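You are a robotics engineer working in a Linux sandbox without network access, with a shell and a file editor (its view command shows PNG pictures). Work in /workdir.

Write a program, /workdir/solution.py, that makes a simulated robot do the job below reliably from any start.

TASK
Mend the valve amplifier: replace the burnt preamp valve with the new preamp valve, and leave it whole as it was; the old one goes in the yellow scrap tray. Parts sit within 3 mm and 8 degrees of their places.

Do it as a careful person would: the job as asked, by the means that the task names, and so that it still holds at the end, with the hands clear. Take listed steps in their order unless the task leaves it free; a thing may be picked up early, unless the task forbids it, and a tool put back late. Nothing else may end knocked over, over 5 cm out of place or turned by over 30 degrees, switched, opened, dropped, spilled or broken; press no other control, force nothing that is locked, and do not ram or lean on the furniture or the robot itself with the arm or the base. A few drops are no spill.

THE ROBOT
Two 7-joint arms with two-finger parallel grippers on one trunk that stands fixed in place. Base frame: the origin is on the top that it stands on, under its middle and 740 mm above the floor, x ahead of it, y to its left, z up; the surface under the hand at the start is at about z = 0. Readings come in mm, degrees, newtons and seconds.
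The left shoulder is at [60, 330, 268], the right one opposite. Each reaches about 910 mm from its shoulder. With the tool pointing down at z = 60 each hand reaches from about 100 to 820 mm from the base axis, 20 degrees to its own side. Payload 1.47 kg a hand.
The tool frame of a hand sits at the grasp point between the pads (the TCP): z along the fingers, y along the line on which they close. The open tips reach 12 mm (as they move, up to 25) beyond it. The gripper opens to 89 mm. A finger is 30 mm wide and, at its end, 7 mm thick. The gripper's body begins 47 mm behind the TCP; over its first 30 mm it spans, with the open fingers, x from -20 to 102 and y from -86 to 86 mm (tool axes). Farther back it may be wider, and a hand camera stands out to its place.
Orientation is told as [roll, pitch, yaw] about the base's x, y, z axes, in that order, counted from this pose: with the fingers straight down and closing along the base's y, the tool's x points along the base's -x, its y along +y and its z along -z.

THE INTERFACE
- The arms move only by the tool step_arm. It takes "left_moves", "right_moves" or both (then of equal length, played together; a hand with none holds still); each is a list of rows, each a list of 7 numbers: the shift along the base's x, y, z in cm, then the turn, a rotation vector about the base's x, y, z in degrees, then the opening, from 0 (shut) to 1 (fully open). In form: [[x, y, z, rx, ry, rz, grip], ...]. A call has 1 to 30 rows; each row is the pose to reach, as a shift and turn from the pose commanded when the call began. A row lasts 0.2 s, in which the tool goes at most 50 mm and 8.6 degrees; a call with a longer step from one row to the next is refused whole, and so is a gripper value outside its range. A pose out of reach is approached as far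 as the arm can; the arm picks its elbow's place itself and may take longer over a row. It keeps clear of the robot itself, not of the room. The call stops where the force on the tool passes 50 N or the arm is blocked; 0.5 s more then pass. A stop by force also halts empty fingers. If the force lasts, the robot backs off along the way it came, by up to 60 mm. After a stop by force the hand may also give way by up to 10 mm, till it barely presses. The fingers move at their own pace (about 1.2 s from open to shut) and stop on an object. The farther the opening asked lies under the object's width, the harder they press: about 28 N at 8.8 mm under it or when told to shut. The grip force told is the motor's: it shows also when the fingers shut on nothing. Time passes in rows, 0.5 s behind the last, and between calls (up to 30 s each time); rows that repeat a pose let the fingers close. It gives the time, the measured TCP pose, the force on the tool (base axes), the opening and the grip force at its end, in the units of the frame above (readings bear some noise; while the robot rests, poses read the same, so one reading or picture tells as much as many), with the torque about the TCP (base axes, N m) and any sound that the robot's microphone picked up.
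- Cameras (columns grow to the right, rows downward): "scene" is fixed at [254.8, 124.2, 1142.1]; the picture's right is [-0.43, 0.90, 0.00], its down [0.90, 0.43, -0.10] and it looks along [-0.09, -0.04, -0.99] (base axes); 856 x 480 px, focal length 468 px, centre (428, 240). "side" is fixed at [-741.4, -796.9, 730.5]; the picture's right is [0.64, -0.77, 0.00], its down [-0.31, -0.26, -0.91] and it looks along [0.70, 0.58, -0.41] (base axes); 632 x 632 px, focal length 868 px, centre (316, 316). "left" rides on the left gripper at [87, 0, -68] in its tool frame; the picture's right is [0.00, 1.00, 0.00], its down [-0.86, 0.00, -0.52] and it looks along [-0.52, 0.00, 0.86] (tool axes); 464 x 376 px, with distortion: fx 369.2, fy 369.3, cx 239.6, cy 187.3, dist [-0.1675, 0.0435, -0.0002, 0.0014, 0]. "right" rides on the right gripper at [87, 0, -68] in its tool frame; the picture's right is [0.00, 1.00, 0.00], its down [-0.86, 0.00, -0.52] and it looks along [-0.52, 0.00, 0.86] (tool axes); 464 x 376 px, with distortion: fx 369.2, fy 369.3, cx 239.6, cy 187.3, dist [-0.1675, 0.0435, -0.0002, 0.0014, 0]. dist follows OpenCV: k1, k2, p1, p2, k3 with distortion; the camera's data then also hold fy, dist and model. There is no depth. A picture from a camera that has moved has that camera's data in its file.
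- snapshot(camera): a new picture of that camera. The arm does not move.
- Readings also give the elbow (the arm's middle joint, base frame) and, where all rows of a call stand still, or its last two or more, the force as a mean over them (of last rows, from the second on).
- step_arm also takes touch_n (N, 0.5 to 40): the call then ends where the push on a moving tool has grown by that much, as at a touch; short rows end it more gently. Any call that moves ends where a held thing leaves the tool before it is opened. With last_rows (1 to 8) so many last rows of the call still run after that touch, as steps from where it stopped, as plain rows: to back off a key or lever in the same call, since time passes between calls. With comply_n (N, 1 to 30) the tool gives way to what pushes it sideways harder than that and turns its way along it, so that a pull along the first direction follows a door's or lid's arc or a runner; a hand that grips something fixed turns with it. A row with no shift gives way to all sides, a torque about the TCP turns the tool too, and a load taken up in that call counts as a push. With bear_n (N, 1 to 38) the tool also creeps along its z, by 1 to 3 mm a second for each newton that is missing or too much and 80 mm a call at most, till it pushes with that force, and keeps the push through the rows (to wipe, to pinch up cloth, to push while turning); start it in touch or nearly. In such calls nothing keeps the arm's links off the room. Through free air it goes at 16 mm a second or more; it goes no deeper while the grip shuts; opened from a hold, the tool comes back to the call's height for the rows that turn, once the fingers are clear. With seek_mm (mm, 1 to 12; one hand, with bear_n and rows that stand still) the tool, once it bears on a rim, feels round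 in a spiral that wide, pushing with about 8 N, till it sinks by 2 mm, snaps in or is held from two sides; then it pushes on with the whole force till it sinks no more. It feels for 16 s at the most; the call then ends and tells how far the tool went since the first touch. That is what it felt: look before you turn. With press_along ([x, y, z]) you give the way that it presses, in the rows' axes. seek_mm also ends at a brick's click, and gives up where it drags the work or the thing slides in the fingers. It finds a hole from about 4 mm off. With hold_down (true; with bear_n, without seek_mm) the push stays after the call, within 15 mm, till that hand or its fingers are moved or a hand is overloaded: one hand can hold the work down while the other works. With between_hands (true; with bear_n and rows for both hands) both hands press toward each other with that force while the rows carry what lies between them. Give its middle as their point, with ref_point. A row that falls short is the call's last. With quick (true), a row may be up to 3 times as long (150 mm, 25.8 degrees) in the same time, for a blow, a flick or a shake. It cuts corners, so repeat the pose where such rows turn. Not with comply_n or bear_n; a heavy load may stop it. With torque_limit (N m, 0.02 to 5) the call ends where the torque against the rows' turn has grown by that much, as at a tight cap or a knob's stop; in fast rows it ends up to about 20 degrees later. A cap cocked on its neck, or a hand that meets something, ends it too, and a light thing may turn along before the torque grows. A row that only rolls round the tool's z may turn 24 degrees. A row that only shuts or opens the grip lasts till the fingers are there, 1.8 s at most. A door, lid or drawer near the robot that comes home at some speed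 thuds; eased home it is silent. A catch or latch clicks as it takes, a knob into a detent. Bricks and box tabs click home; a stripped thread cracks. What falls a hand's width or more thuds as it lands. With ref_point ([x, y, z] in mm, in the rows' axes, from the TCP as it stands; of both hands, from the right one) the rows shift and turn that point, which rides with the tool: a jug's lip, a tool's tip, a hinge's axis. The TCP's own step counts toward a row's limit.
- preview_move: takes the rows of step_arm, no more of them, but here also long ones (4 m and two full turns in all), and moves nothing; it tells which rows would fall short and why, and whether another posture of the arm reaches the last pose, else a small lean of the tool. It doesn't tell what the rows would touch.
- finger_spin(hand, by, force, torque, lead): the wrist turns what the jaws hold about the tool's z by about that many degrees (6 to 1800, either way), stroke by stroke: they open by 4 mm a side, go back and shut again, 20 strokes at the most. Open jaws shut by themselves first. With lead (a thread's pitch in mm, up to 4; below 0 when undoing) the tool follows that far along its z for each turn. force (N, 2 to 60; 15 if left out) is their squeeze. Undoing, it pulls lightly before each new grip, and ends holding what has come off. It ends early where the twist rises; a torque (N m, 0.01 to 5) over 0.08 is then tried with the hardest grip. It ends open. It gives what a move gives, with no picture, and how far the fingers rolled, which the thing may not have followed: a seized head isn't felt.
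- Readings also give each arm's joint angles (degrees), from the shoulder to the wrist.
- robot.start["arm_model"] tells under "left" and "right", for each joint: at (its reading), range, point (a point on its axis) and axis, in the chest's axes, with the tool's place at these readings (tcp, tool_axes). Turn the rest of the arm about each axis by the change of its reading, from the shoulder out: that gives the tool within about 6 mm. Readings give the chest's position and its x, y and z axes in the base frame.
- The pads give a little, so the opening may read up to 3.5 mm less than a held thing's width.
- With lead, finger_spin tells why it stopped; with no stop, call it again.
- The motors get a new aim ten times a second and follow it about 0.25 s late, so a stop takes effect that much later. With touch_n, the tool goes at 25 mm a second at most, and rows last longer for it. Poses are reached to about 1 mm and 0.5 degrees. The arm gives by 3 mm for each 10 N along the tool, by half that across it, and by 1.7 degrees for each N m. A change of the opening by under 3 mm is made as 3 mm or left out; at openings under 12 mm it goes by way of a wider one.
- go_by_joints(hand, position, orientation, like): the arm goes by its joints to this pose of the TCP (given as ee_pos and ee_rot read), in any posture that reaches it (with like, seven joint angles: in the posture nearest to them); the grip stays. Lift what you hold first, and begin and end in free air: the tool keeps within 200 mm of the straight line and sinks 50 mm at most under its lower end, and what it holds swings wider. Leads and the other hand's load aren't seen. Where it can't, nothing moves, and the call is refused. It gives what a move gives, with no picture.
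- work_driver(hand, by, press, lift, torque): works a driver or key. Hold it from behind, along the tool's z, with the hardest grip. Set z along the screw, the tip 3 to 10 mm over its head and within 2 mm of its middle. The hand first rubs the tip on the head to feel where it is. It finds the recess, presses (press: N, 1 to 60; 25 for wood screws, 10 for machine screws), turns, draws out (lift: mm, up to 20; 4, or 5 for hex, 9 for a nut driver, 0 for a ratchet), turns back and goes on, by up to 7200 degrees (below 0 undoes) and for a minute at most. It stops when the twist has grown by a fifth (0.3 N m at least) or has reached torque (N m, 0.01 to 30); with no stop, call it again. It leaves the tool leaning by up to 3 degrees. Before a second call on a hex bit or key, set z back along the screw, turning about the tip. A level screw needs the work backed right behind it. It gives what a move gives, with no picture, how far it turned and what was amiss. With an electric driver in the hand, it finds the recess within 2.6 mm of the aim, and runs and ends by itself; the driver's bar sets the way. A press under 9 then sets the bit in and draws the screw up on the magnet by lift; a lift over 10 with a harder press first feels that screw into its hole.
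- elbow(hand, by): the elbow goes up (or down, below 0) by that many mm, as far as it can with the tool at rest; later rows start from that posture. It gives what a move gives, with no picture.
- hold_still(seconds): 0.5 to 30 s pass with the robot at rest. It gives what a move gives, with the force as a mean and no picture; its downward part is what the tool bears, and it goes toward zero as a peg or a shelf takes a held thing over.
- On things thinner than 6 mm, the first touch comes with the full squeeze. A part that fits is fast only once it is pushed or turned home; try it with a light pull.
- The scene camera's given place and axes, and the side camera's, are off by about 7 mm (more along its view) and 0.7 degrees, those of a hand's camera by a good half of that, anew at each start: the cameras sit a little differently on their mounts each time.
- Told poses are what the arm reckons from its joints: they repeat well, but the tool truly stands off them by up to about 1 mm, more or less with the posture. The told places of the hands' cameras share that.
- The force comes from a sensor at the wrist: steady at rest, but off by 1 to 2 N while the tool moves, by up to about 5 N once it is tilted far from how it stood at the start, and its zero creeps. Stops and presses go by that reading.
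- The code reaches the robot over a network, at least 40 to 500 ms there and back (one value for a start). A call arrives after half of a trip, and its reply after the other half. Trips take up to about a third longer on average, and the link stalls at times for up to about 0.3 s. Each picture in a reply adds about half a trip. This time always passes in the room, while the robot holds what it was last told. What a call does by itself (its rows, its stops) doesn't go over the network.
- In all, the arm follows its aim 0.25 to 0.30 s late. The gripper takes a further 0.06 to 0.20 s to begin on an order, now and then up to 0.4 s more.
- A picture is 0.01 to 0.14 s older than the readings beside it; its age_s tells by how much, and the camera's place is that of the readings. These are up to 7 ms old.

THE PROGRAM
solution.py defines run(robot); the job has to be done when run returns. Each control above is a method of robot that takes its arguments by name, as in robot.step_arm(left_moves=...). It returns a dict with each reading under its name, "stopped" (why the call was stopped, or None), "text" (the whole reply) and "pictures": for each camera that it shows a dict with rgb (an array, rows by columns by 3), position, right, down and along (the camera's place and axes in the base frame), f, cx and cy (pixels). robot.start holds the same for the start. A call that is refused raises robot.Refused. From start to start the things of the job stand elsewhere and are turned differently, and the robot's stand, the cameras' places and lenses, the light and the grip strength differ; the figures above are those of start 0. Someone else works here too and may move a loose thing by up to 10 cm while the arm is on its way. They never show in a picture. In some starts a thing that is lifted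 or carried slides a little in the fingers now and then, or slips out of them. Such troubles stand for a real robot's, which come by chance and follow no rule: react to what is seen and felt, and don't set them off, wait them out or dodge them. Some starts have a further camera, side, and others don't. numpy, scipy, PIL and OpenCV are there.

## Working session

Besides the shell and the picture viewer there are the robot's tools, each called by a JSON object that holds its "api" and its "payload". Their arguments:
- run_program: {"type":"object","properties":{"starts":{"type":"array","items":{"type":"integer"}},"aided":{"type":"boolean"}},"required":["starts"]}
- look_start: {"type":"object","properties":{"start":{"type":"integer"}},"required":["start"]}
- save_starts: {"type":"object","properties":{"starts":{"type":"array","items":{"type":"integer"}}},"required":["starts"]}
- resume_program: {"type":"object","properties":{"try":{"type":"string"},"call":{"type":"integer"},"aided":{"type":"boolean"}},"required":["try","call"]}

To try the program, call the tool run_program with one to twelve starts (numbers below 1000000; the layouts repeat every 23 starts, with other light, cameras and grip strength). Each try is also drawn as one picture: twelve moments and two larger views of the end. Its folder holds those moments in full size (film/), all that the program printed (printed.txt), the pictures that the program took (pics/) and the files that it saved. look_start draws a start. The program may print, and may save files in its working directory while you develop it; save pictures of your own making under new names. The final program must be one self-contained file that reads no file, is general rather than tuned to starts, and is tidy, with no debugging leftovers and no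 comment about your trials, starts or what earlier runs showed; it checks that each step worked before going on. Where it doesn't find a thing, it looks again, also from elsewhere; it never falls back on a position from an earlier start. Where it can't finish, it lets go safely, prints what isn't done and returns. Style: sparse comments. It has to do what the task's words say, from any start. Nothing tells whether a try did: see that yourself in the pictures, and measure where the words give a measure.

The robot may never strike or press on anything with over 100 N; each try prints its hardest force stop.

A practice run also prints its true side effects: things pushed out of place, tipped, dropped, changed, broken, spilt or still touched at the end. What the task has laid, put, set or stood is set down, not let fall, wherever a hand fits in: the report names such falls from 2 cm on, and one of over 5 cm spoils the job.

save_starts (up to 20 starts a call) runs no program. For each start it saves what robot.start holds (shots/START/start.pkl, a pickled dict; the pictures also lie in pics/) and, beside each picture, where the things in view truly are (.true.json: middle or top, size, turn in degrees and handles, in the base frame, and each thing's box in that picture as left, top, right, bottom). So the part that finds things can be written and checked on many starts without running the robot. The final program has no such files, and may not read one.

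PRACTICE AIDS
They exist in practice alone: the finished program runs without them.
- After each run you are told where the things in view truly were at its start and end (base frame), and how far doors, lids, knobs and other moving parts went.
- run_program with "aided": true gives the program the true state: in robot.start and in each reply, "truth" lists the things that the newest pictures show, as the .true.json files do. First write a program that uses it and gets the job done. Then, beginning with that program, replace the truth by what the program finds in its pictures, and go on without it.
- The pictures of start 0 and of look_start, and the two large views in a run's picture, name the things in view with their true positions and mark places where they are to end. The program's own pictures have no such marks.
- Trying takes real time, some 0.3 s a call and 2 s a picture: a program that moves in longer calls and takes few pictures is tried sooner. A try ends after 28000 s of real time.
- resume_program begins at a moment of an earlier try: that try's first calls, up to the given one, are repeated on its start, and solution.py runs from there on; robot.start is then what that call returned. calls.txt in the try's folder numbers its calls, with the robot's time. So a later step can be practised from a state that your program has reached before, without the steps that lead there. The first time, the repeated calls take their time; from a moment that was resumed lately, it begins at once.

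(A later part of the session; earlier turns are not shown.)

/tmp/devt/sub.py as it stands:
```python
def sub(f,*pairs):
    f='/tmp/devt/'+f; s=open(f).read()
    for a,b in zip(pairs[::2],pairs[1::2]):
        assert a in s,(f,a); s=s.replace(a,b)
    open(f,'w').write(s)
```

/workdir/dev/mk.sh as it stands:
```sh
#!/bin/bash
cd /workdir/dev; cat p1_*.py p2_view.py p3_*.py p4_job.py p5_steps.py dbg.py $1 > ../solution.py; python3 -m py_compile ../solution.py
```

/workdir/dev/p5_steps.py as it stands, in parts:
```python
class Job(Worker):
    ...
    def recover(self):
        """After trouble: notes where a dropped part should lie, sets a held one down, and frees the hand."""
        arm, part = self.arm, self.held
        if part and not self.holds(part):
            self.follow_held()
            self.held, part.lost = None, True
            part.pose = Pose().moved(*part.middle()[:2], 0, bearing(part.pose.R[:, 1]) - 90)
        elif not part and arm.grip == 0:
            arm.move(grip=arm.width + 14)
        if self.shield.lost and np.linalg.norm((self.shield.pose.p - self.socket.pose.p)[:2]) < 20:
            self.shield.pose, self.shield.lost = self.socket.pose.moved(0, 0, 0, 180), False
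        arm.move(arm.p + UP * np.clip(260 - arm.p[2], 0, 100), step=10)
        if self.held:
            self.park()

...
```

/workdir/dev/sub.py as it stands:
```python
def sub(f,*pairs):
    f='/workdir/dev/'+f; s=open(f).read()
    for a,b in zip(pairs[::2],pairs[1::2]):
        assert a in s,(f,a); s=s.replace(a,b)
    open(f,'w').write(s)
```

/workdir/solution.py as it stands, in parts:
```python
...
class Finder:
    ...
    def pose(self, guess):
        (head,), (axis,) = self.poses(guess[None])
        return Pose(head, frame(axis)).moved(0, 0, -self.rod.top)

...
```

```bash
cd /workdir/dev; cat p3_sparts.py p3_tfind.py; cat hook_shield.py
```

```text
class Part:
    """A thing of the job; its pose is that of the middle of its foot, with z toward its head."""
    FLOOR = 65
    # How far it may be off (mm along, degrees about x, y, z): where it rests, once gripped, after a carry, at home.
    RESTING, GRIPPED = [3, 3, 0, 0, 0, 0], [2, .3, 0, 0, 0, 0]
    CARRIED, SEATED = [1.5, .3, 3, 1, 4, 0], [.4, .4, 4, 0, 0, 0]

    def __init__(self, name, width, boxes):
        self.name, self.width, self.span, self.boxes = name, width, width, np.array(boxes, float)
        self.length = self.boxes[..., 2].max()
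        self.pose, self.lost, self.marked, self.misses = Pose(), False, False, []

    def points(self, step, margin=0):
        return np.concatenate([box_points(low - margin, high + margin, step) for low, high in self.boxes])

    def middle(self):
        return self.pose([0, 0, self.length / 2])

    def upright(self):
        return self.pose.R[2, 2] > .985

    def way_out(self, T):
        return UP

    def refit(self, views, spread, pivot=None, reaches=NEAR, slide=0):
        """The pose that fits the views, free by spread in the pivot's axes, and the share of the outline that shows."""
        pivot = pivot or Pose(self.pose([0, 0, self.length]))
        pose = lambda x: pivot @ Pose(x[:3], spin(x[3:])) @ pivot.inverse() @ self.pose
        outline = lambda x, view: self.outline(pose(x), view)
        x, share = fit(views, outline, [0, 0, slide, 0, 0, 0], np.add(spread, .01), reaches)
        log('refit', self.name, len(views), x, share)
        return pose(x), share


class Amplifier(Part):
    """Its frame lies on the table under the middle socket, x toward the back, y toward the preamp socket."""
    HALF, BACK, SOCKET = (70.5, 139.5), 29.5, 56

    def __init__(self):
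        super().__init__('amplifier', 141, [([-41, -139.5, 0], [100, 139.5, DECK])])

    def outline(self, pose, view):
        chassis = block_outline(pose.moved(self.BACK, 0), self.HALF, [0, 0, DECK, 0], DECK, view, 14)
        return [(side, REDDER) for side in chassis] + [(pose(circle([71.5, -7.7, 111.4], UP, 13.9)), LIGHTER)]

    def heights(self, room):
        at = self.pose.moved
        blocks = [(self.BACK, 0, self.HALF, DECK), (-48, 19, (9, 36), 45),
                  (71.5, 80, (23, 36), 119), (72, -88, (21, 27), 112)]
        discs = [(71.5, -7.7, 14, 112), (0, 101, 4, 80), (0, -101, 4, 80), (0, self.SOCKET, 10, DECK + 8),
                 (0, 0, 3, 136), (0, 0, 10, 131), (0, -56, 3, 128), (0, -56, 10, 123)]
        return ([room.block(at(x, y), half, z) for x, y, half, z in blocks]
                + [room.disc(at(x, y).p, radius, z) for x, y, radius, z in discs])


class Socket(Part):
    def __init__(self):
        super().__init__('socket', 23, [([-11, -11, 0], [11, 11, 8.3])])
        self.empty = False

    def outline(self, pose, view):
        mark = [(pose.moved(-19, 0)(side), LIGHTER) for side in rectangle((4.2, 1.7), .3, 5)]
        rims = [(pose(circle(UP * self.length, UP, radius)), side * LIGHTER) for radius, side in ((11.3, 1), (6.3, -1))]
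        return mark + rims * self.empty


class Cage(Part):
    ROOF, WALL, TAB, GRIP, PUSH, FLOOR = 87, 2, 4, 116, 22, 15
    RESTING, GRIPPED = [3, 3, 0, 0, 0, 4], [2, .3, 0, 0, 0, 1]
    CARRIED, SEATED = [1.5, .3, 3, 1, 4, 8], [.4, .4, 4, 0, 0, 2]

    def __init__(self):
        super().__init__('cage', 12, [([-33, -92, 0], [33, 92, self.ROOF]), ([-14, -111, 0], [14, 111, 4]),
                                      ([-6, -25, self.ROOF], [6, 25, 110])])

    def outline(self, pose, view):
        handle, roof = block_outline(pose, (6, 25), self.ROOF + .5, 109.3, view), rectangle((32.8, 92), self.ROOF, 16)
        return [(side, WARMER) for side in handle] + [(pose(side), None) for side in roof]

    def way_out(self, T):
        """Straight back from a tab; else the steepest way up that runs along the pads."""
        return -T[:, 2] if self.span == self.TAB else unit(UP - T[2, 1] * T[:, 1])

    def rolled(self, angle, side):
        """The pose that rests over the origin, rolled about the long axis so that the given side is up."""
        pose = Pose(R=spin([0, np.copysign(angle, -side), 0])).moved(0, 0, -self.length / 2)
        return Pose(-UP * pose(self.points(99))[:, 2].min()) @ pose

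    def grasps(self):
        """A fallen cage is stood up by the ends of its handle, rolled over by a wall, or moved clear by a tab."""
        pose = self.pose
        options = [(90 - turn, self.width, pose([0, 0, self.GRIP]), pose.R @ tool(turn)) for turn in (90, -90)]
        if self.upright():
            return options
        for (lean, cost), turn, side in product(((30, 100), (60, 250), (90, 400)), (0, 180), (1, -1)):
            R = tool(turn, side * lean)
            tip = np.array([np.copysign(7.5, R[0, 2]), 0, self.ROOF + 2.5 + 15 * abs(R[0, 2])])
            options.append((cost, 50, pose(tip - 23 * R[:, 2]), pose.R @ R))
        for side, along, turn, lean in product((32, -32), (0, 30, -30), (90, -90), (0, 20, -20)):
            cost = 550 + abs(along) + 2 * abs(lean) - 3 * side * pose.R[2, 0]
            options.append((cost, self.WALL, pose([side, along, 4]), pose.R @ DOWN @ tool(turn, lean)))
        if abs(pose.R[2, 0]) > .5:
            flat = pose @ self.rolled(90, pose.R[2, 0]).inverse()
            for along, turn in product((111, -111), (90, -90)):
                p, T = pose([np.copysign(23, pose.R[2, 0]), along, 2]), flat.R @ tool(turn)
                options.append((690 - 90 * T[1, 0] - p[1] / 4, self.TAB, p, T))
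        return [option for option in options if option[3][2, 2] < -.43]


class Rod(Part):
    """A round part whose straight shank ends at the height top; base is the radius that it stands on."""

    def __init__(self, name, width, length, top, shank, base):
        super().__init__(name, width, [([-width / 2, -width / 2, 0], [width / 2, width / 2, length])])
        self.top, self.shank, self.base = top, shank, base
        self.domed, self.looks = top < length, LOOKS[name]

    def points(self, step, margin=0):
        points = super().points(step, margin)
        points[:, :2] /= np.maximum(np.linalg.norm(points[:, :2], axis=1, keepdims=True) / (self.width / 2 + margin), 1)
        return points

    def grasps(self):
        """Cost, width, place and axes of each grip; it is cheap to hold a rod so that it can be stood up."""
        options, shank = [], self.pose(np.arange(10, self.length - 12)[:, None] * UP)
        corners = np.concatenate([box_points(low, high, 300) for low, high in hand_boxes(self.width + 14)])
        leans = 0, -12, -24, -36, -46, -60, -75, -90, 15, 30, 45, 58, 68, 90
        for lean, yaw in product(leans, range(0, 360, 15 if self.upright() else 6)):
            T = self.pose.R @ tool(yaw, lean)
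            tilt = np.degrees(np.arccos(np.clip(-T[2, 2], -1, 1)))
            if tilt > 50 or abs(T[2, 1]) > .45:
                continue
            cost = np.hypot(lean, tilt) + 40 * abs(T[2, 1]) + self.marked * min(abs(yaw - 180) / 10, 6)
            for down, back, aside in product((20, 31), (14, 17, 20, 21.5, 23, 26, 29), (0,) if lean else (0, 9, -9)):
                p = self.pose([0, 0, self.length - down]) - T @ [aside, 0, back]
                x, _, z = ((shank - p) @ T).T
                covered = ((abs(x) < 14) & (z < 21.8) & (z > -10)).sum()
                stands = (self.pose.inverse() @ Pose(p, T))(corners)[:, 2].min() > 4
                if covered >= 12:
                    flaws = 100 * (not stands) + 8 * abs(aside) + down / 3 + back / 2 + max(15 - covered, 0)
                    options.append((cost + flaws, self.width, p, T))
        return options + (self.rescues() if abs(self.pose.R[2, 2]) < .2 else [])

    def rescues(self):
        """Grips that only lift a lying rod out of a tight place: by both ends, or close to one of them."""
        axis, options = self.pose.R[:, 2], []
        for turn, lean in product((90, -90), range(-45, 46, 15)):
            T = tool(bearing(axis) + turn, lean)
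            options += [(240 + abs(lean) + back + 5 * abs(aside), self.length, self.middle() - T @ [aside, 0, back], T)
                        for back, aside in product((15, 17, 19), (0, 5, -5, 9, -9))]
        for turn, lean, roll in product((0, 180), range(-40, 41, 20), range(-26, 27, 13)):
            T = spin(axis * roll) @ tool(bearing(axis) + turn, lean)
            options += [(260 + abs(lean) + abs(roll) + back, self.width, self.pose([0, 0, z]) - T[:, 2] * back, T)
                        for back, z in product((17, 20), (self.top - self.shank, self.top))]
        return options


class Shield(Rod):
    GRIP, PUSH = 51, 20

    def __init__(self):
        super().__init__('shield', 26, 57, 57, 57, 13)

    def outline(self, pose, view):
        if pose.R[2, 2] < 0:
            return [(circle(pose.p, UP, 11.15), -LIGHTER)]
        rims = (13.1, None), (5.5, -LIGHTER)
        return [(pose(circle(UP * self.length, UP, radius)), colour) for radius, colour in rims]

    def grasps(self):
        """On its head, it is gripped aslant to be laid down."""
        if self.pose.R[2, 2] > -.9:
            return super().grasps()
        slants = [tool(yaw, -46) for yaw in range(0, 360, 15)]
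        return [(0, self.width, self.pose([0, 0, 20]) - 21.5 * T[:, 2], T) for T in slants]

    def find_mouth(self, view):
        """Turns the pose over if the view shows the shield standing on its head."""
        other = Shield()
        other.pose = self.pose @ Pose(UP * self.length, spin([180, 0, 0]))
        pose, share = other.refit([view], self.RESTING, reaches=FAR)
        if share > .65:
            self.pose = pose
        return share > .65


class Valve(Rod):
    """Once it is marked, its x axis points to the red stripe."""
    GRIP, PUSH, SKIN = 48, 16, 10.7
    GRIPPED, CARRIED, SEATED = [2, 0, 0, 0, 0, 6], [0, 0, 3, 0, 0, 6], [0, 0, 4, 0, 0, 6]

    def __init__(self, name):
        super().__init__(name, 21, 54, 39.5, 32, 6)

    def outline(self, pose, view):
        stripe = pose @ Pose([self.SKIN, 0, 16], spin([0, 90, 0]))
        return [(stripe(side), REDDER) for side in rectangle((8.5, 1.25), 0, 6)]

    def find_stripe(self, views, room):
        """Turns the pose toward the narrow red ridge on the glass, if the views show one."""
        normals = circle(0, UP, 1, 180) @ frame(UP)
        skin = self.pose(self.SKIN * normals[:, None] + np.linspace(11, 21, 6)[:, None] * UP)
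        ridges = []
        for view in views:
            uv = view.pixel(skin)
            red = sample(np.float32(view.hue[..., 0]), uv)
            ridge = np.median(red - np.maximum(np.roll(red, 8, 0), np.roll(red, -8, 0)), 1)
            facing = normals @ self.pose.R.T @ unit(view.eye - self.middle())
            seen = (sample(view.clear, uv).min(1) > .5) & room.in_sight(view.eye, skin[:, 2])
            ridges.append(ndimage.gaussian_filter1d(ridge, 1.5, mode='wrap') * seen * np.clip(5 * facing, 0, 1))
        turn = np.max(ridges, 0).argmax()
        log('stripe', np.max(ridges, 1), 2 * turn)
        self.marked = np.max(ridges) > .15
        if self.marked:
            self.pose = self.pose.moved(0, 0, 0, 2 * turn)
        return self.marked


class Finder:
    """Scores guesses at a rod's pose by how its shape shows in some views.

    A guess is a row: x and y of the top of the shank, the level that the rod rests on, its bearing and its tilt."""

    def __init__(self, rod, views, room, near):
        self.rod, self.views, self.room, self.near = rod, views, room.without(rod.name).without('berth'), near
        self.props = self.room.widened(4)
        self.cues, self.bustle = [], []
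        for view in views:
            scale = view.K[0, 0] / np.linalg.norm(view.eye - near)
            light = cv2.GaussianBlur(view.light, (0, 0), np.sqrt(max((.7 * scale) ** 2 - .5, .1)))
            slope = np.hypot(*np.gradient(light)) * scale
            self.cues.append(np.float32(np.dstack([light, slope / (slope + .045), view.hue])))
            plain = np.maximum(1 - np.linalg.norm(view.hue, axis=-1) / .4, 0)
            self.bustle.append(cv2.GaussianBlur(np.float32(self.cues[-1][..., 1] * plain), (0, 0), 7 * scale))

    def poses(self, guesses):
        rod = self.rod
        x, y, level, yaw, tilt = guesses.T
        cos, sin, yaw = np.cos(np.radians(tilt)), np.sin(np.radians(tilt)), np.radians(yaw)
        rise = np.max([rod.top * cos + rod.base * sin, rod.shank * cos + rod.width / 2 * sin], 0)
        return np.c_[x, y, level + rise], np.c_[sin * np.cos(yaw), sin * np.sin(yaw), cos]

    def pose(self, guess):
        (head,), (axis,) = self.poses(guess[None])
        return Pose(head, frame(axis)).moved(0, 0, -self.rod.top)

    def guess(self, pose):
        head, axis = pose([0, 0, self.rod.top]), pose.R[:, 2]
        guess = np.array([[*head[:2], 0, bearing(axis), np.degrees(np.arccos(np.clip(axis[2], -1, 1)))]])
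        guess[0, 4] = 0 if guess[0, 4] < 10 else 90 if guess[0, 4] > 82 else guess[0, 4]
        guess[0, 2] = head[2] - self.poses(guess)[0][0, 2]
        return guess

    def traits(self, view, cues, heads, axes):
        radius, shank, dome = self.rod.width / 2, self.rod.shank, self.rod.domed
        rays = unit(view.eye - heads)
        facing = (axes * rays).sum(1, keepdims=True)
        across = unit(np.cross(axes, rays) + 1e-6)
        head, foot, right, ahead = (view.pixel(heads + offset) @ [[1], [1j]] for offset in
                                    (0, -shank * axes, radius * across, radius * np.cross(rays, across)))
        shrink = 1 / (1 + facing * shank / np.linalg.norm(view.eye - heads, axis=1, keepdims=True)) - 1

        def probe(down, x, y, image=cues):
            """The cues at a share of the way down the shank, and x, y radii to its side and toward its head."""
            z = head + (foot - head) * down + (1 + shrink * down) * ((right - head) * x + (ahead - head) * y)
            return sample(image, np.stack([z.real, z.imag], -1))

        def rims(gap):
            x, y = np.cos(np.linspace(.45, 2.7, 5)), np.sin(np.linspace(.45, 2.7, 5))
            return dict(side=probe(np.repeat([.1, .37, .63, .9], 2), np.tile([1, -1], 4) * (1 + gap), 0),
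                        head=probe(0, x * (1 + gap), y * (np.maximum(abs(facing), dome) + gap)),
                        foot=probe(1, x * (1 + gap), -y * (abs(facing) + gap)),
                        neck=probe(0, x * .85, -y * (facing + gap)))

        def front(down, x, depth=1., shift=0.):
            return probe(down, x, shift - facing * np.sqrt(depth ** 2 - x ** 2))

        def end(down, size):
            return probe(down, size * around[0], size * around[1] * abs(facing))[..., 0]

        def bands(downs, half, n):
            return probe(np.repeat(downs, n), np.tile(np.linspace(-half, half, n), 2), 0).reshape(len(heads), 2, n, -1)

        def comb(down):
            """How much more the light changes across the axis than along it."""
            light = bands([down - .05, down + .05], .6, 9)[..., 0]
            return np.tanh((abs(np.diff(light, axis=2)).mean(1) - abs(np.diff(light, axis=1))[:, 0, 1:]) / .1)

        inner, outer, three = rims(-.26), rims(.28), np.array([-.45, 0, .45])
        around = np.cos(np.arange(6) * np.pi / 3), np.sin(np.arange(6) * np.pi / 3)
        cap = probe(0, .38 * around[0], .38 * around[1] + .25 * dome * (1 - abs(facing)))
        body = front(np.repeat([.25, .5, .7], 3), np.tile(three, 3))
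        outside = np.concatenate([outer['side'], outer['head'], outer['foot']], 1)
        ground = np.median(outside[..., 0], 1)[:, None]
        found = dict(busy_cap=np.c_[cap[..., 1], inner['head'][..., 1]],
                     busy_body=body[..., 1], busy_ground=outside[..., 1],
                     tint=np.minimum(np.linalg.norm(np.concatenate([cap, body], 1)[..., 2:], axis=-1) / .4, 1),
                     cap=np.tanh((cap[..., 0] - ground) / .4), band=np.tanh((body[:, :3, 0] - ground) / .4),
                     core=np.tanh((body[:, 3:, 0] - ground) / .4))
        for name in inner:
            change = outer[name] - inner[name]
            found['dark_' + name] = np.tanh(change[..., 0] / .25)
            found['sharp_' + name] = np.tanh(abs(change[..., 0]) / .25 + abs(change[..., 2:]).sum(-1) / .25)
        sideways = np.clip(2.5 - 3 * abs(facing), 0, 1)
        if dome:
            rings = [front(np.repeat([.11, .84], 3), np.tile(three, 2), .86, shift)[..., 0] for shift in (0, -.2, .2)]
            pip, pins = probe(-.37, np.array([0, -.55, .55]), 0), probe(1.13, three, 0)
            red = bands([.6, .8], 1.25, 11)[..., 2].mean(1)
            ridge = red[:, 1:-1] - np.maximum(red[:, 2:], red[:, :-2])
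            found.update(rings=np.tanh((rings[0] - (rings[1] + rings[2]) / 2) / .08),
                         pip=np.tanh((pip[:, 1:, 0].min(1, keepdims=True) - pip[:, :1, 0]) / .15) * sideways,
                         pins=comb(1.13) * sideways, comb_cap=comb(-.14) * sideways, busy_pins=pins[..., 1] * sideways,
                         busy_pip=(pip[:, :1, 1] - pip[:, 1:, 1]) * sideways,
                         busy_beyond=probe(1.37, three, 0)[..., 1] * sideways,
                         bright_pins=np.tanh((pins[..., 0] - probe(.94, three, 0)[..., 0]) / .3) * sideways,
                         stripe=np.tanh(ridge.max(1, keepdims=True) / .15))
        else:
            face, mouth = np.clip(3 * facing - .3, 0, 1), np.clip(-3 * facing - .3, 0, 1)
            inside, beyond = (front(np.repeat([gap, 1 - gap], 3), np.tile(three, 2))[..., 0] for gap in (.06, -.06))
            shine = body[..., 0].reshape(-1, 3, 3).max(2) - inner['side'][..., 0].mean(1)[:, None]
            found.update(hole=np.tanh((end(0, .72) - end(0, .15) - .2) / .4) * face,
                         face_lip=np.tanh(abs(end(0, .93) - end(0, .65)) / .3) * face,
                         mouth=np.tanh(ground - end(1, .65)) * mouth,
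                         lip=np.tanh((end(1, .93) - end(1, .65)) / .3) * mouth,
                         mouth_spot=np.tanh((end(1, .72) - end(1, .15) - .2) / .4) * mouth,
                         face_seen=face, mouth_seen=mouth,
                         ends=np.tanh((inside - beyond) / .3) * sideways, comb=np.c_[comb(.2), comb(.8)] * sideways,
                         streak=np.tanh(shine / .5))
        seen = probe(np.array([0, 0, 0, 1]), np.array([-1, 0, 1, 0]), np.array([0, 1, 0, 0]), view.clear).min(1) > .5
        seen &= self.room.in_sight(view.eye, heads + 4 * UP)
        return {name: values.mean(1) for name, values in found.items()}, seen

    def mean_traits(self, guesses):
        found = [self.traits(view, cues, *self.poses(guesses)) for view, cues in zip(self.views, self.cues)]
        count = sum(seen for _, seen in found)
        sums = {name: sum(traits[name] * seen for traits, seen in found) for name in found[0][0]}
        return {name: total / np.maximum(count, 1) for name, total in sums.items()}, count

    def score(self, guesses):
        traits, count = self.mean_traits(guesses)
        heads, axes = self.poses(guesses)
        level, tilt = guesses[:, 2], guesses[:, 4]
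        scores = [sum(weight * traits.get(name, 1) for name, weight in looks.items()) for looks in self.rod.looks]
        score = np.where(tilt == 0, *scores)
        sunk = self.room.depth(heads[:, None] - axes[:, None] * self.rod.shank * [[0], [.5], [1]]) + 2
        unpropped = (tilt < 32) | (self.props.at(heads) < level + 8)
        seen = count / len(self.views)
        return (np.minimum(score, score * np.sqrt(seen)) - 3 * (1 - seen) - 9 * (seen == 0)
                - np.clip(sunk / 6, 0, 5) - (tilt % 90 > 0) * (.3 + 4 * unpropped) - (level > 30))

    def seeds(self, radius):
        xy = self.room.xy[self.room.xy[..., 0] > Room.EDGE]
        top, seeds = self.room.at(xy), []
        places = np.r_[np.c_[xy, 0 * top][top < 30], np.c_[xy, top][np.isin(top, Room.SHELVES)]]
        away = np.linalg.norm(places[:, :2] - self.near[:2], axis=1)
        places = places[away < radius + away.min()]
        for tilt, turns in ((0, 1), (45, 10), (72, 14), (90, 20)):
            guesses = np.c_[places, np.full((len(places), 2), [0, tilt])]
            heads = self.poses(guesses)[0]
            seen = [sample(view.clear, view.pixel(heads)) * self.room.in_sight(view.eye, heads + 4 * UP)
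                    for view in self.views]
            busy = sum(sample(image, view.pixel(heads)) * share
                       for view, image, share in zip(self.views, self.bustle, seen))
            best = np.argsort(-busy / np.maximum(sum(seen), 1))[:900]
            seeds += [guesses[best] + [0, 0, 0, yaw, 0] for yaw in np.arange(turns) * 360 / turns]
        return np.concatenate(seeds)

    def refine(self, guesses, rounds=6, step=2.):
        """The best guesses after some rounds of trying out their neighbours, and their scores."""
        random = np.random.default_rng(0)
        for i in range(rounds):
            guesses = guesses[:max(120 >> i, 6)]
            nudges = random.normal(size=(len(guesses), 40, 5)) * [1, 1, 0, 4, 4] * step * .7 ** i
            nudges[:, 0] = 0
            nudges[..., 4] *= guesses[:, 4:] % 90 > 0
            tried = guesses[:, None] + nudges
            scores = self.score(tried.reshape(-1, 5)).reshape(len(guesses), -1)
            order = np.argsort(-scores.max(1))
            guesses, scores = tried[order, scores.argmax(1)[order]], scores.max(1)[order]
        return guesses, scores

    def search(self, radius):
        seeds = self.seeds(radius)
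        return self.refine(seeds[np.argsort(-self.score(seeds))])

def hook(job):
    rng=np.random.default_rng(int(job.robot.start['pictures']['left']['rgb'].sum()))
    spy=job.robot; real=spy.__getattr__('step_arm')
    plan=[rng.uniform(15,150)]; back=rng.random()<.4
    log('PLAN',plan,back); st=dict(on=not back)
    def step(**kw):
        part=job.held; rows=kw['left_moves']
        if plan and st['on'] and part is job.shield and len(kw)==1 and rows[0][6]==0 and len(rows)>2:
            ds=np.linalg.norm(job.arm.p[:2]+10*np.array(rows)[:,:2]-job.socket.pose.p[:2],axis=1)
            if ds.max()>plan[0]>min(ds.min(),np.linalg.norm(job.arm.p[:2]-job.socket.pose.p[:2])):
                k=max(int(np.argmin(abs(ds-plan[0])))-1,0); plan.clear()
                rows=rows[:k]+[r[:6]+[(part.span+12)/OPEN] for r in (rows+rows[-1:]*2)[k:k+2]]
                real(left_moves=rows); o=real(left_moves=[[0,0,0,0,0,0,0]]); log('DROP',part.name,o['left_ee_pos'])
                return dict(o,stopped='left the tool')
        return real(**kw)
    spy.step_arm=step
    job.scrap_old_valve=lambda:st.update(on=True)
    job.fit_new_valve=job.put_cage_on=lambda:None
```

```bash
cd /workdir/runs; grep -nE "TROUBLE|found|lead|grasp|DROP|sight" 057_start343/log.txt | head -50; echo; grep -nE "TROUBLE|found|lead|grasp|DROP|sight" 057_start339/log.txt | head -60; ls 057_start343 | head -60
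```

```text
30:grasp 0.0 30 [134.95  19.55 176.  ] [ 0.   -0.   90.07] 42.0
56:DROP shield [136.6, 104.3, 192.5]
57:TROUBLE the arm was stopped on its way | T [135.0, 76.0, 90.0] -89.0 0
164:lead [  87.14 -277.19    0.     -1.17   90.  ] -0.01
165:TROUBLE the shield is nowhere to be seen | T [135.0, 76.0, 90.0] -89.0 0
276:lead [  86.79 -277.4     0.     -1.85   90.  ] 0.57
277:TROUBLE the shield is nowhere to be seen | T [135.0, 76.0, 90.0] -89.0 0
388:lead [  87.38 -277.25    0.     -1.74   90.  ] -0.78
389:lead [382.33 -88.11   0.   277.95  90.  ] -2.44
401:found [366.91 -43.65   0.    -1.91   0.  ] -8.31 | T [135.0, 76.0, 90.0] -89.0 0
402:TROUBLE the shield is nowhere to be seen | T [135.0, 76.0, 90.0] -89.0 0
490:TROUBLE the shield is nowhere to be seen | T [135.0, 76.0, 90.0] -89.0 0
598:lead [  87.04 -277.34    0.     -1.89   90.  ] 0.36
599:TROUBLE the shield is nowhere to be seen | T [135.0, 76.0, 90.0] -89.0 0

30:grasp 0.0 30 [134.8   18.74 176.  ] [ 0.    0.   90.05] 42.0
61:grasp 13.67 44 [267.13 240.38  50.5 ] [ 0.    0.   45.05] 42.0
72:DROP shield [176.0, 174.0, 160.6]
73:TROUBLE the arm was stopped on its way | T [251.0, 191.0, 13.0] -99.0 90
82:lead [278.46 186.13   0.   350.07  90.  ] 2.86
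90:found [279.56 186.14   0.   355.56  90.  ] 4.06 | T [251.0, 191.0, 13.0] -99.0 90
93:grasp 194.4 44 [264.78 187.29  32.32] [ 0.58 14.99 -4.42] 42.0
95:sight 1.57 | T [251.0, 191.0, 13.0] -99.0 90
108:grasp 89.99 44 [157.28 634.05  31.  ] [  45.66   26.39 -113.02] 42.0
110:sight 3.58 | T [165.0, 644.0, 13.0] 150.0 90
117:TROUBLE the arm was stopped on its way | T [236.0, 508.0, 32.0] -83.0 31
127:lead [257.27 503.36   0.   341.55  45.63] -0.43
134:found [250.37 505.36   0.   344.52  32.49] -10.08 | T [236.0, 508.0, 31.0] -83.0 32
184:TROUBLE the shield is nowhere to be seen | T [236.0, 508.0, 31.0] -83.0 32
238:TROUBLE the shield is nowhere to be seen | T [236.0, 508.0, 31.0] -83.0 32
293:TROUBLE the shield is nowhere to be seen | T [236.0, 508.0, 31.0] -83.0 32
348:TROUBLE the shield is nowhere to be seen | T [236.0, 508.0, 31.0] -83.0 32
calls.txt
film
film.png
log.txt
pics
pics.pkl
printed.txt
solution.py
v005_survey.png
v007_survey.png
v009_survey.png
v012_cage_round.png
v015_cage_round.png
v018_cage_round.png
v022_cage_over.png
v026_cage_grip.png
v037_shield_over.png
v041_shield_grip.png
v050_shield_far.png
v053_shield_far.png
v056_shield_far.png
v059_shield_far.png
v062_shield_far.png
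v065_shield_far.png
v068_shield_far.png
v072_shield_far.png
v075_shield_far.png
v078_shield_far.png
v081_shield_far.png
v084_shield_far.png
v087_shield_far.png
v090_shield_far.png
v093_shield_far.png
v097_shield_far.png
v100_shield_far.png
v103_shield_far.png
v170_shield_far.png
v178_shield_far.png
v181_shield_far.png
v184_shield_far.png
v188_shield_far.png
v191_shield_far.png
v194_shield_far.png
v197_shield_far.png
v201_shield_far.png
v204_shield_far.png
v207_shield_far.png
v210_shield_far.png
v213_shield_far.png
v216_shield_far.png
v219_shield_far.png
v222_shield_far.png
v226_shield_far.png
v229_shield_far.png
v232_shield_far.png
v299_shield_far.png
v307_shield_far.png
v310_shield_far.png
v313_shield_far.png
v317_shield_far.png
```

```bash
cd /workdir/runs/057_start339; sed -n 105,140p log.txt | cut -c1-200; ls v*.png | sed -n 12,45p; cat ../../dev/mont.py
```

```text
96 step l t 160.6 [158.1, 635.3, 74.0] [0.2, 15.2, -120.1] F [-0.3, 0.1, -0.1] M [-0.01, -0.03, -0.03] w 39.7 J [-52, -19, -27, 170, -16, 13, -4]  
97 step l t 162.9 [158.1, 635.3, 73.9] [0.2, 15.2, -120.1] F [-0.2, 0.0, 0.0] M [0.0, -0.03, -0.03] w 43.7 J [-52, -19, -27, 170, -16, 12, -4]  
99 step l t 165.7 [157.0, 634.5, 73.3] [0.3, 44.1, -119.8] F [-0.3, -0.5, 0.3] M [0.05, 0.0, -0.02] w 43.7 J [-23, -54, -96, 170, -143, 20, 71]  
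grasp 89.99 44 [157.28 634.05  31.  ] [  45.66   26.39 -113.02] 42.0
100 snap shield_over
sight 3.58 | T [165.0, 644.0, 13.0] 150.0 90
101 step l t 167.0 [157.2, 634.4, 73.3] [0.2, 44.0, -119.9] F [-0.5, -0.8, 0.1] M [0.1, -0.04, -0.02] w 43.7 J [-23, -54, -96, 170, -143, 20, 71]  
102 step l t 169.6 [157.1, 634.1, 31.1] [0.1, 44.0, -119.9] F [-0.7, -0.5, 0.1] M [0.06, -0.04, -0.05] w 43.7 J [-14, -60, -110, 167, -156, 27, 73] {'touch_n': 4} 
103 step l t 171.0 [157.2, 634.0, 31.2] [0.1, 44.0, -120.0] F [-0.4, -0.4, 0.4] M [0.04, -0.03, -0.05] w 25.7 J [-14, -60, -110, 167, -156, 27, 73]  
104 step l t 173.4 [157.5, 634.3, 57.1] [0.1, 44.0, -120.0] F [-0.3, -0.4, 0.0] M [0.04, -0.02, -0.03] w 25.7 J [-19, -56, -102, 169, -148, 23, 71]  
105 elbo l t 175.2 [157.0, 634.7, 56.8] [0.1, 44.3, -120.1] F [-0.5, -0.5, 0.1] M [0.04, -0.03, -0.04] w 25.7 J [-14, -33, -84, 165, -173, 14, 124] {'by': 120} ['left hand out of reach, approached as 
107 step l t 178.8 [150.7, 645.8, 204.7] [15.0, 6.3, -52.2] F [-0.5, -0.1, 0.2] M [0.02, -0.07, -0.04] w 0.0 J [-35, -50, -39, 157, -35, 52, 78]  ['heard: thud', 'stopped in row 10 (left hand): the he
TROUBLE the arm was stopped on its way | T [236.0, 508.0, 32.0] -83.0 31
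108 step l t 180.7 [150.7, 645.7, 260.2] [15.0, 6.4, -52.4] F [-0.2, 0.3, 0.2] M [-0.04, -0.01, -0.03] w 0.0 J [-34, -52, -34, 150, -30, 61, 77]  
109 step l t 182.3 [150.7, 645.8, 260.0] [15.0, 6.4, -52.4] F [-0.2, -0.1, 0.2] M [0.01, -0.02, -0.03] w 56.1 J [-34, -52, -34, 150, -30, 61, 77]  
111 step l t 186.3 [99.3, 594.2, 254.7] [0.2, 0.1, 44.9] F [-0.2, 0.2, 0.1] M [-0.02, -0.02, -0.02] w 56.1 J [-61, -44, -15, 147, -11, 75, 155]  
112 snap shield_far
114 step l t 190.2 [99.6, 706.6, 254.7] [-0.1, 0.0, -45.0] F [-0.3, 0.2, 0.2] M [-0.04, -0.03, -0.01] w 56.1 J [-33, -26, -43, 130, -18, 70, 67]  
115 snap shield_far
116 elbo l t 191.8 [99.8, 706.4, 254.7] [0.0, -0.1, -45.1] F [-0.1, 0.2, -0.2] M [-0.03, -0.02, -0.03] w 56.1 J [-68, -19, -14, 131, -4, 67, 55] {'by': 120} ['left hand out of reach, approached as far
118 step l t 195.9 [224.0, 690.1, 255.3] [0.1, -0.2, -149.8] F [-0.3, 0.1, 0.0] M [-0.01, -0.03, -0.01] w 56.1 J [-45, -15, -18, 127, -5, 67, -30]  
119 snap shield_far
lead [257.27 503.36   0.   341.55  45.63] -0.43
121 step l t 201.7 [238.1, 523.6, 143.1] [-0.2, 0.2, -90.2] F [-0.2, 0.3, 0.2] M [-0.04, -0.02, -0.02] w 56.1 J [-51, -36, 4, 163, 3, 53, 39]  
122 snap shield_near
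124 step l t 205.1 [223.0, 505.7, 157.2] [-0.1, -0.2, -165.0] F [-0.1, 0.1, -0.2] M [-0.02, -0.01, -0.01] w 56.1 J [-36, -45, -10, 165, -9, 60, -24]  
125 snap shield_near
127 step l t 209.0 [233.6, 524.7, 157.5] [0.1, 0.0, 105.1] F [-0.2, 0.2, 0.0] M [-0.03, -0.02, -0.02] w 56.1 J [-15, -44, -32, 161, -25, 61, -102]  
128 snap shield_near
found [250.37 505.36   0.   344.52  32.49] -10.08 | T [236.0, 508.0, 31.0] -83.0 32
130 step l t 214.0 [175.0, 551.2, 252.0] [0.0, 0.0, 109.9] F [-0.2, 0.0, 0.0] M [-0.01, -0.01, -0.02] w 56.1 J [-21, -55, -29, 149, -24, 82, -106]  
131 snap shield_far
133 step l t 216.0 [305.9, 573.6, 251.7] [-0.2, -0.1, 134.9] F [-0.4, 0.2, 0.0] M [-0.04, -0.06, -0.02] w 56.1 J [-16, -27, -24, 137, -11, 69, -79]  
134 snap shield_far
136 step l t 220.1 [289.8, 698.6, 251.6] [-0.1, 0.0, -120.1] F [-0.2, 0.1, -0.2] M [-0.02, -0.01, -0.02] w 56.1 J [-33, -8, -23, 121, -3, 66, 4]  
137 snap shield_far
v056_shield_grip.png
v065_shield_far.png
v068_shield_far.png
v071_shield_far.png
v074_shield_near.png
v078_shield_near.png
v081_shield_near.png
v085_shield_over.png
v100_shield_over.png
v112_shield_far.png
v115_shield_far.png
v119_shield_far.png
v122_shield_near.png
v125_shield_near.png
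v128_shield_near.png
v131_shield_far.png
v134_shield_far.png
v137_shield_far.png
v140_shield_far.png
v143_shield_far.png
v147_shield_far.png
v150_shield_far.png
v154_shield_far.png
v157_shield_far.png
v160_shield_far.png
v163_shield_far.png
v166_shield_far.png
v169_shield_far.png
v173_shield_far.png
v177_shield_far.png
v181_shield_far.png
v185_shield_far.png
v188_shield_far.png
v191_shield_far.png
import sys
from PIL import Image, ImageDraw
def mont(files,out,cols,scale=1.0,labels=None,crop=None):
    ims=[Image.open(f).convert('RGB') if isinstance(f,str) else Image.fromarray(f) for f in files]
    if crop: ims=[i.crop(crop) for i in ims]
    ims=[i.resize((int(i.width*scale),int(i.height*scale)),Image.LANCZOS) for i in ims]
    w=max(i.width for i in ims);h=max(i.height for i in ims)
    rows=(len(ims)+cols-1)//cols
    M=Image.new('RGB',(w*cols,h*rows))
    for k,i in enumerate(ims):
        M.paste(i,((k%cols)*w,(k//cols)*h))
        ImageDraw.Draw(M).text(((k%cols)*w+3,(k//cols)*h+3),str(labels[k]) if labels else (files[k][-28:] if isinstance(files[k],str) else str(k)),fill=(255,255,0))
    M.save(out)
if __name__=='__main__':
    mont(sys.argv[4:],sys.argv[1],int(sys.argv[2]),float(sys.argv[3]))
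```

```bash
cd /workdir/runs/057_start339; python3 ../../dev/mont.py /tmp/m.png 3 1.0 v112_shield_far.png v115_shield_far.png v119_shield_far.png v122_shield_near.png v125_shield_near.png v128_shield_near.png
```

```text
(no output)
```

View /tmp/m.png

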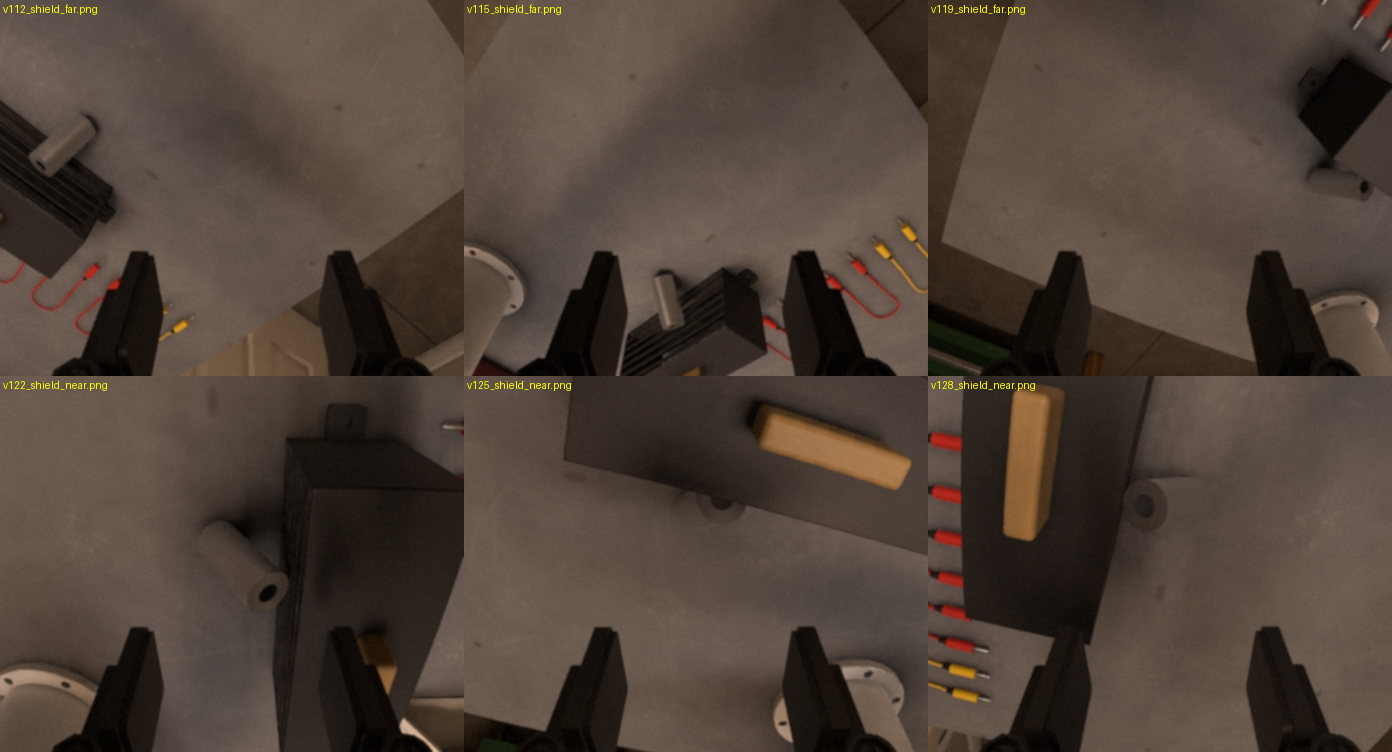

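```bash
cd /workdir/dev; python3 - <<'E'
from sub import sub
sub('p5_steps.py', "self.socket.pose.p)[:2]) < 20:", "self.socket.pose.p)[:2]) < 45:")
E
sed -i 's/rng.uniform(15,150)/rng.uniform(15,150)/' hook_shield.py
cp hook_shield.py hook_shield2.py; sed -i 's/rng.uniform(15,150)/rng.uniform(18,48)/' hook_shield2.py
./mk.sh hook_shield2.py; grep -n "< 45:" ../solution.py
```

```text
1584:        if self.shield.lost and np.linalg.norm((self.shield.pose.p - self.socket.pose.p)[:2]) < 45:
```

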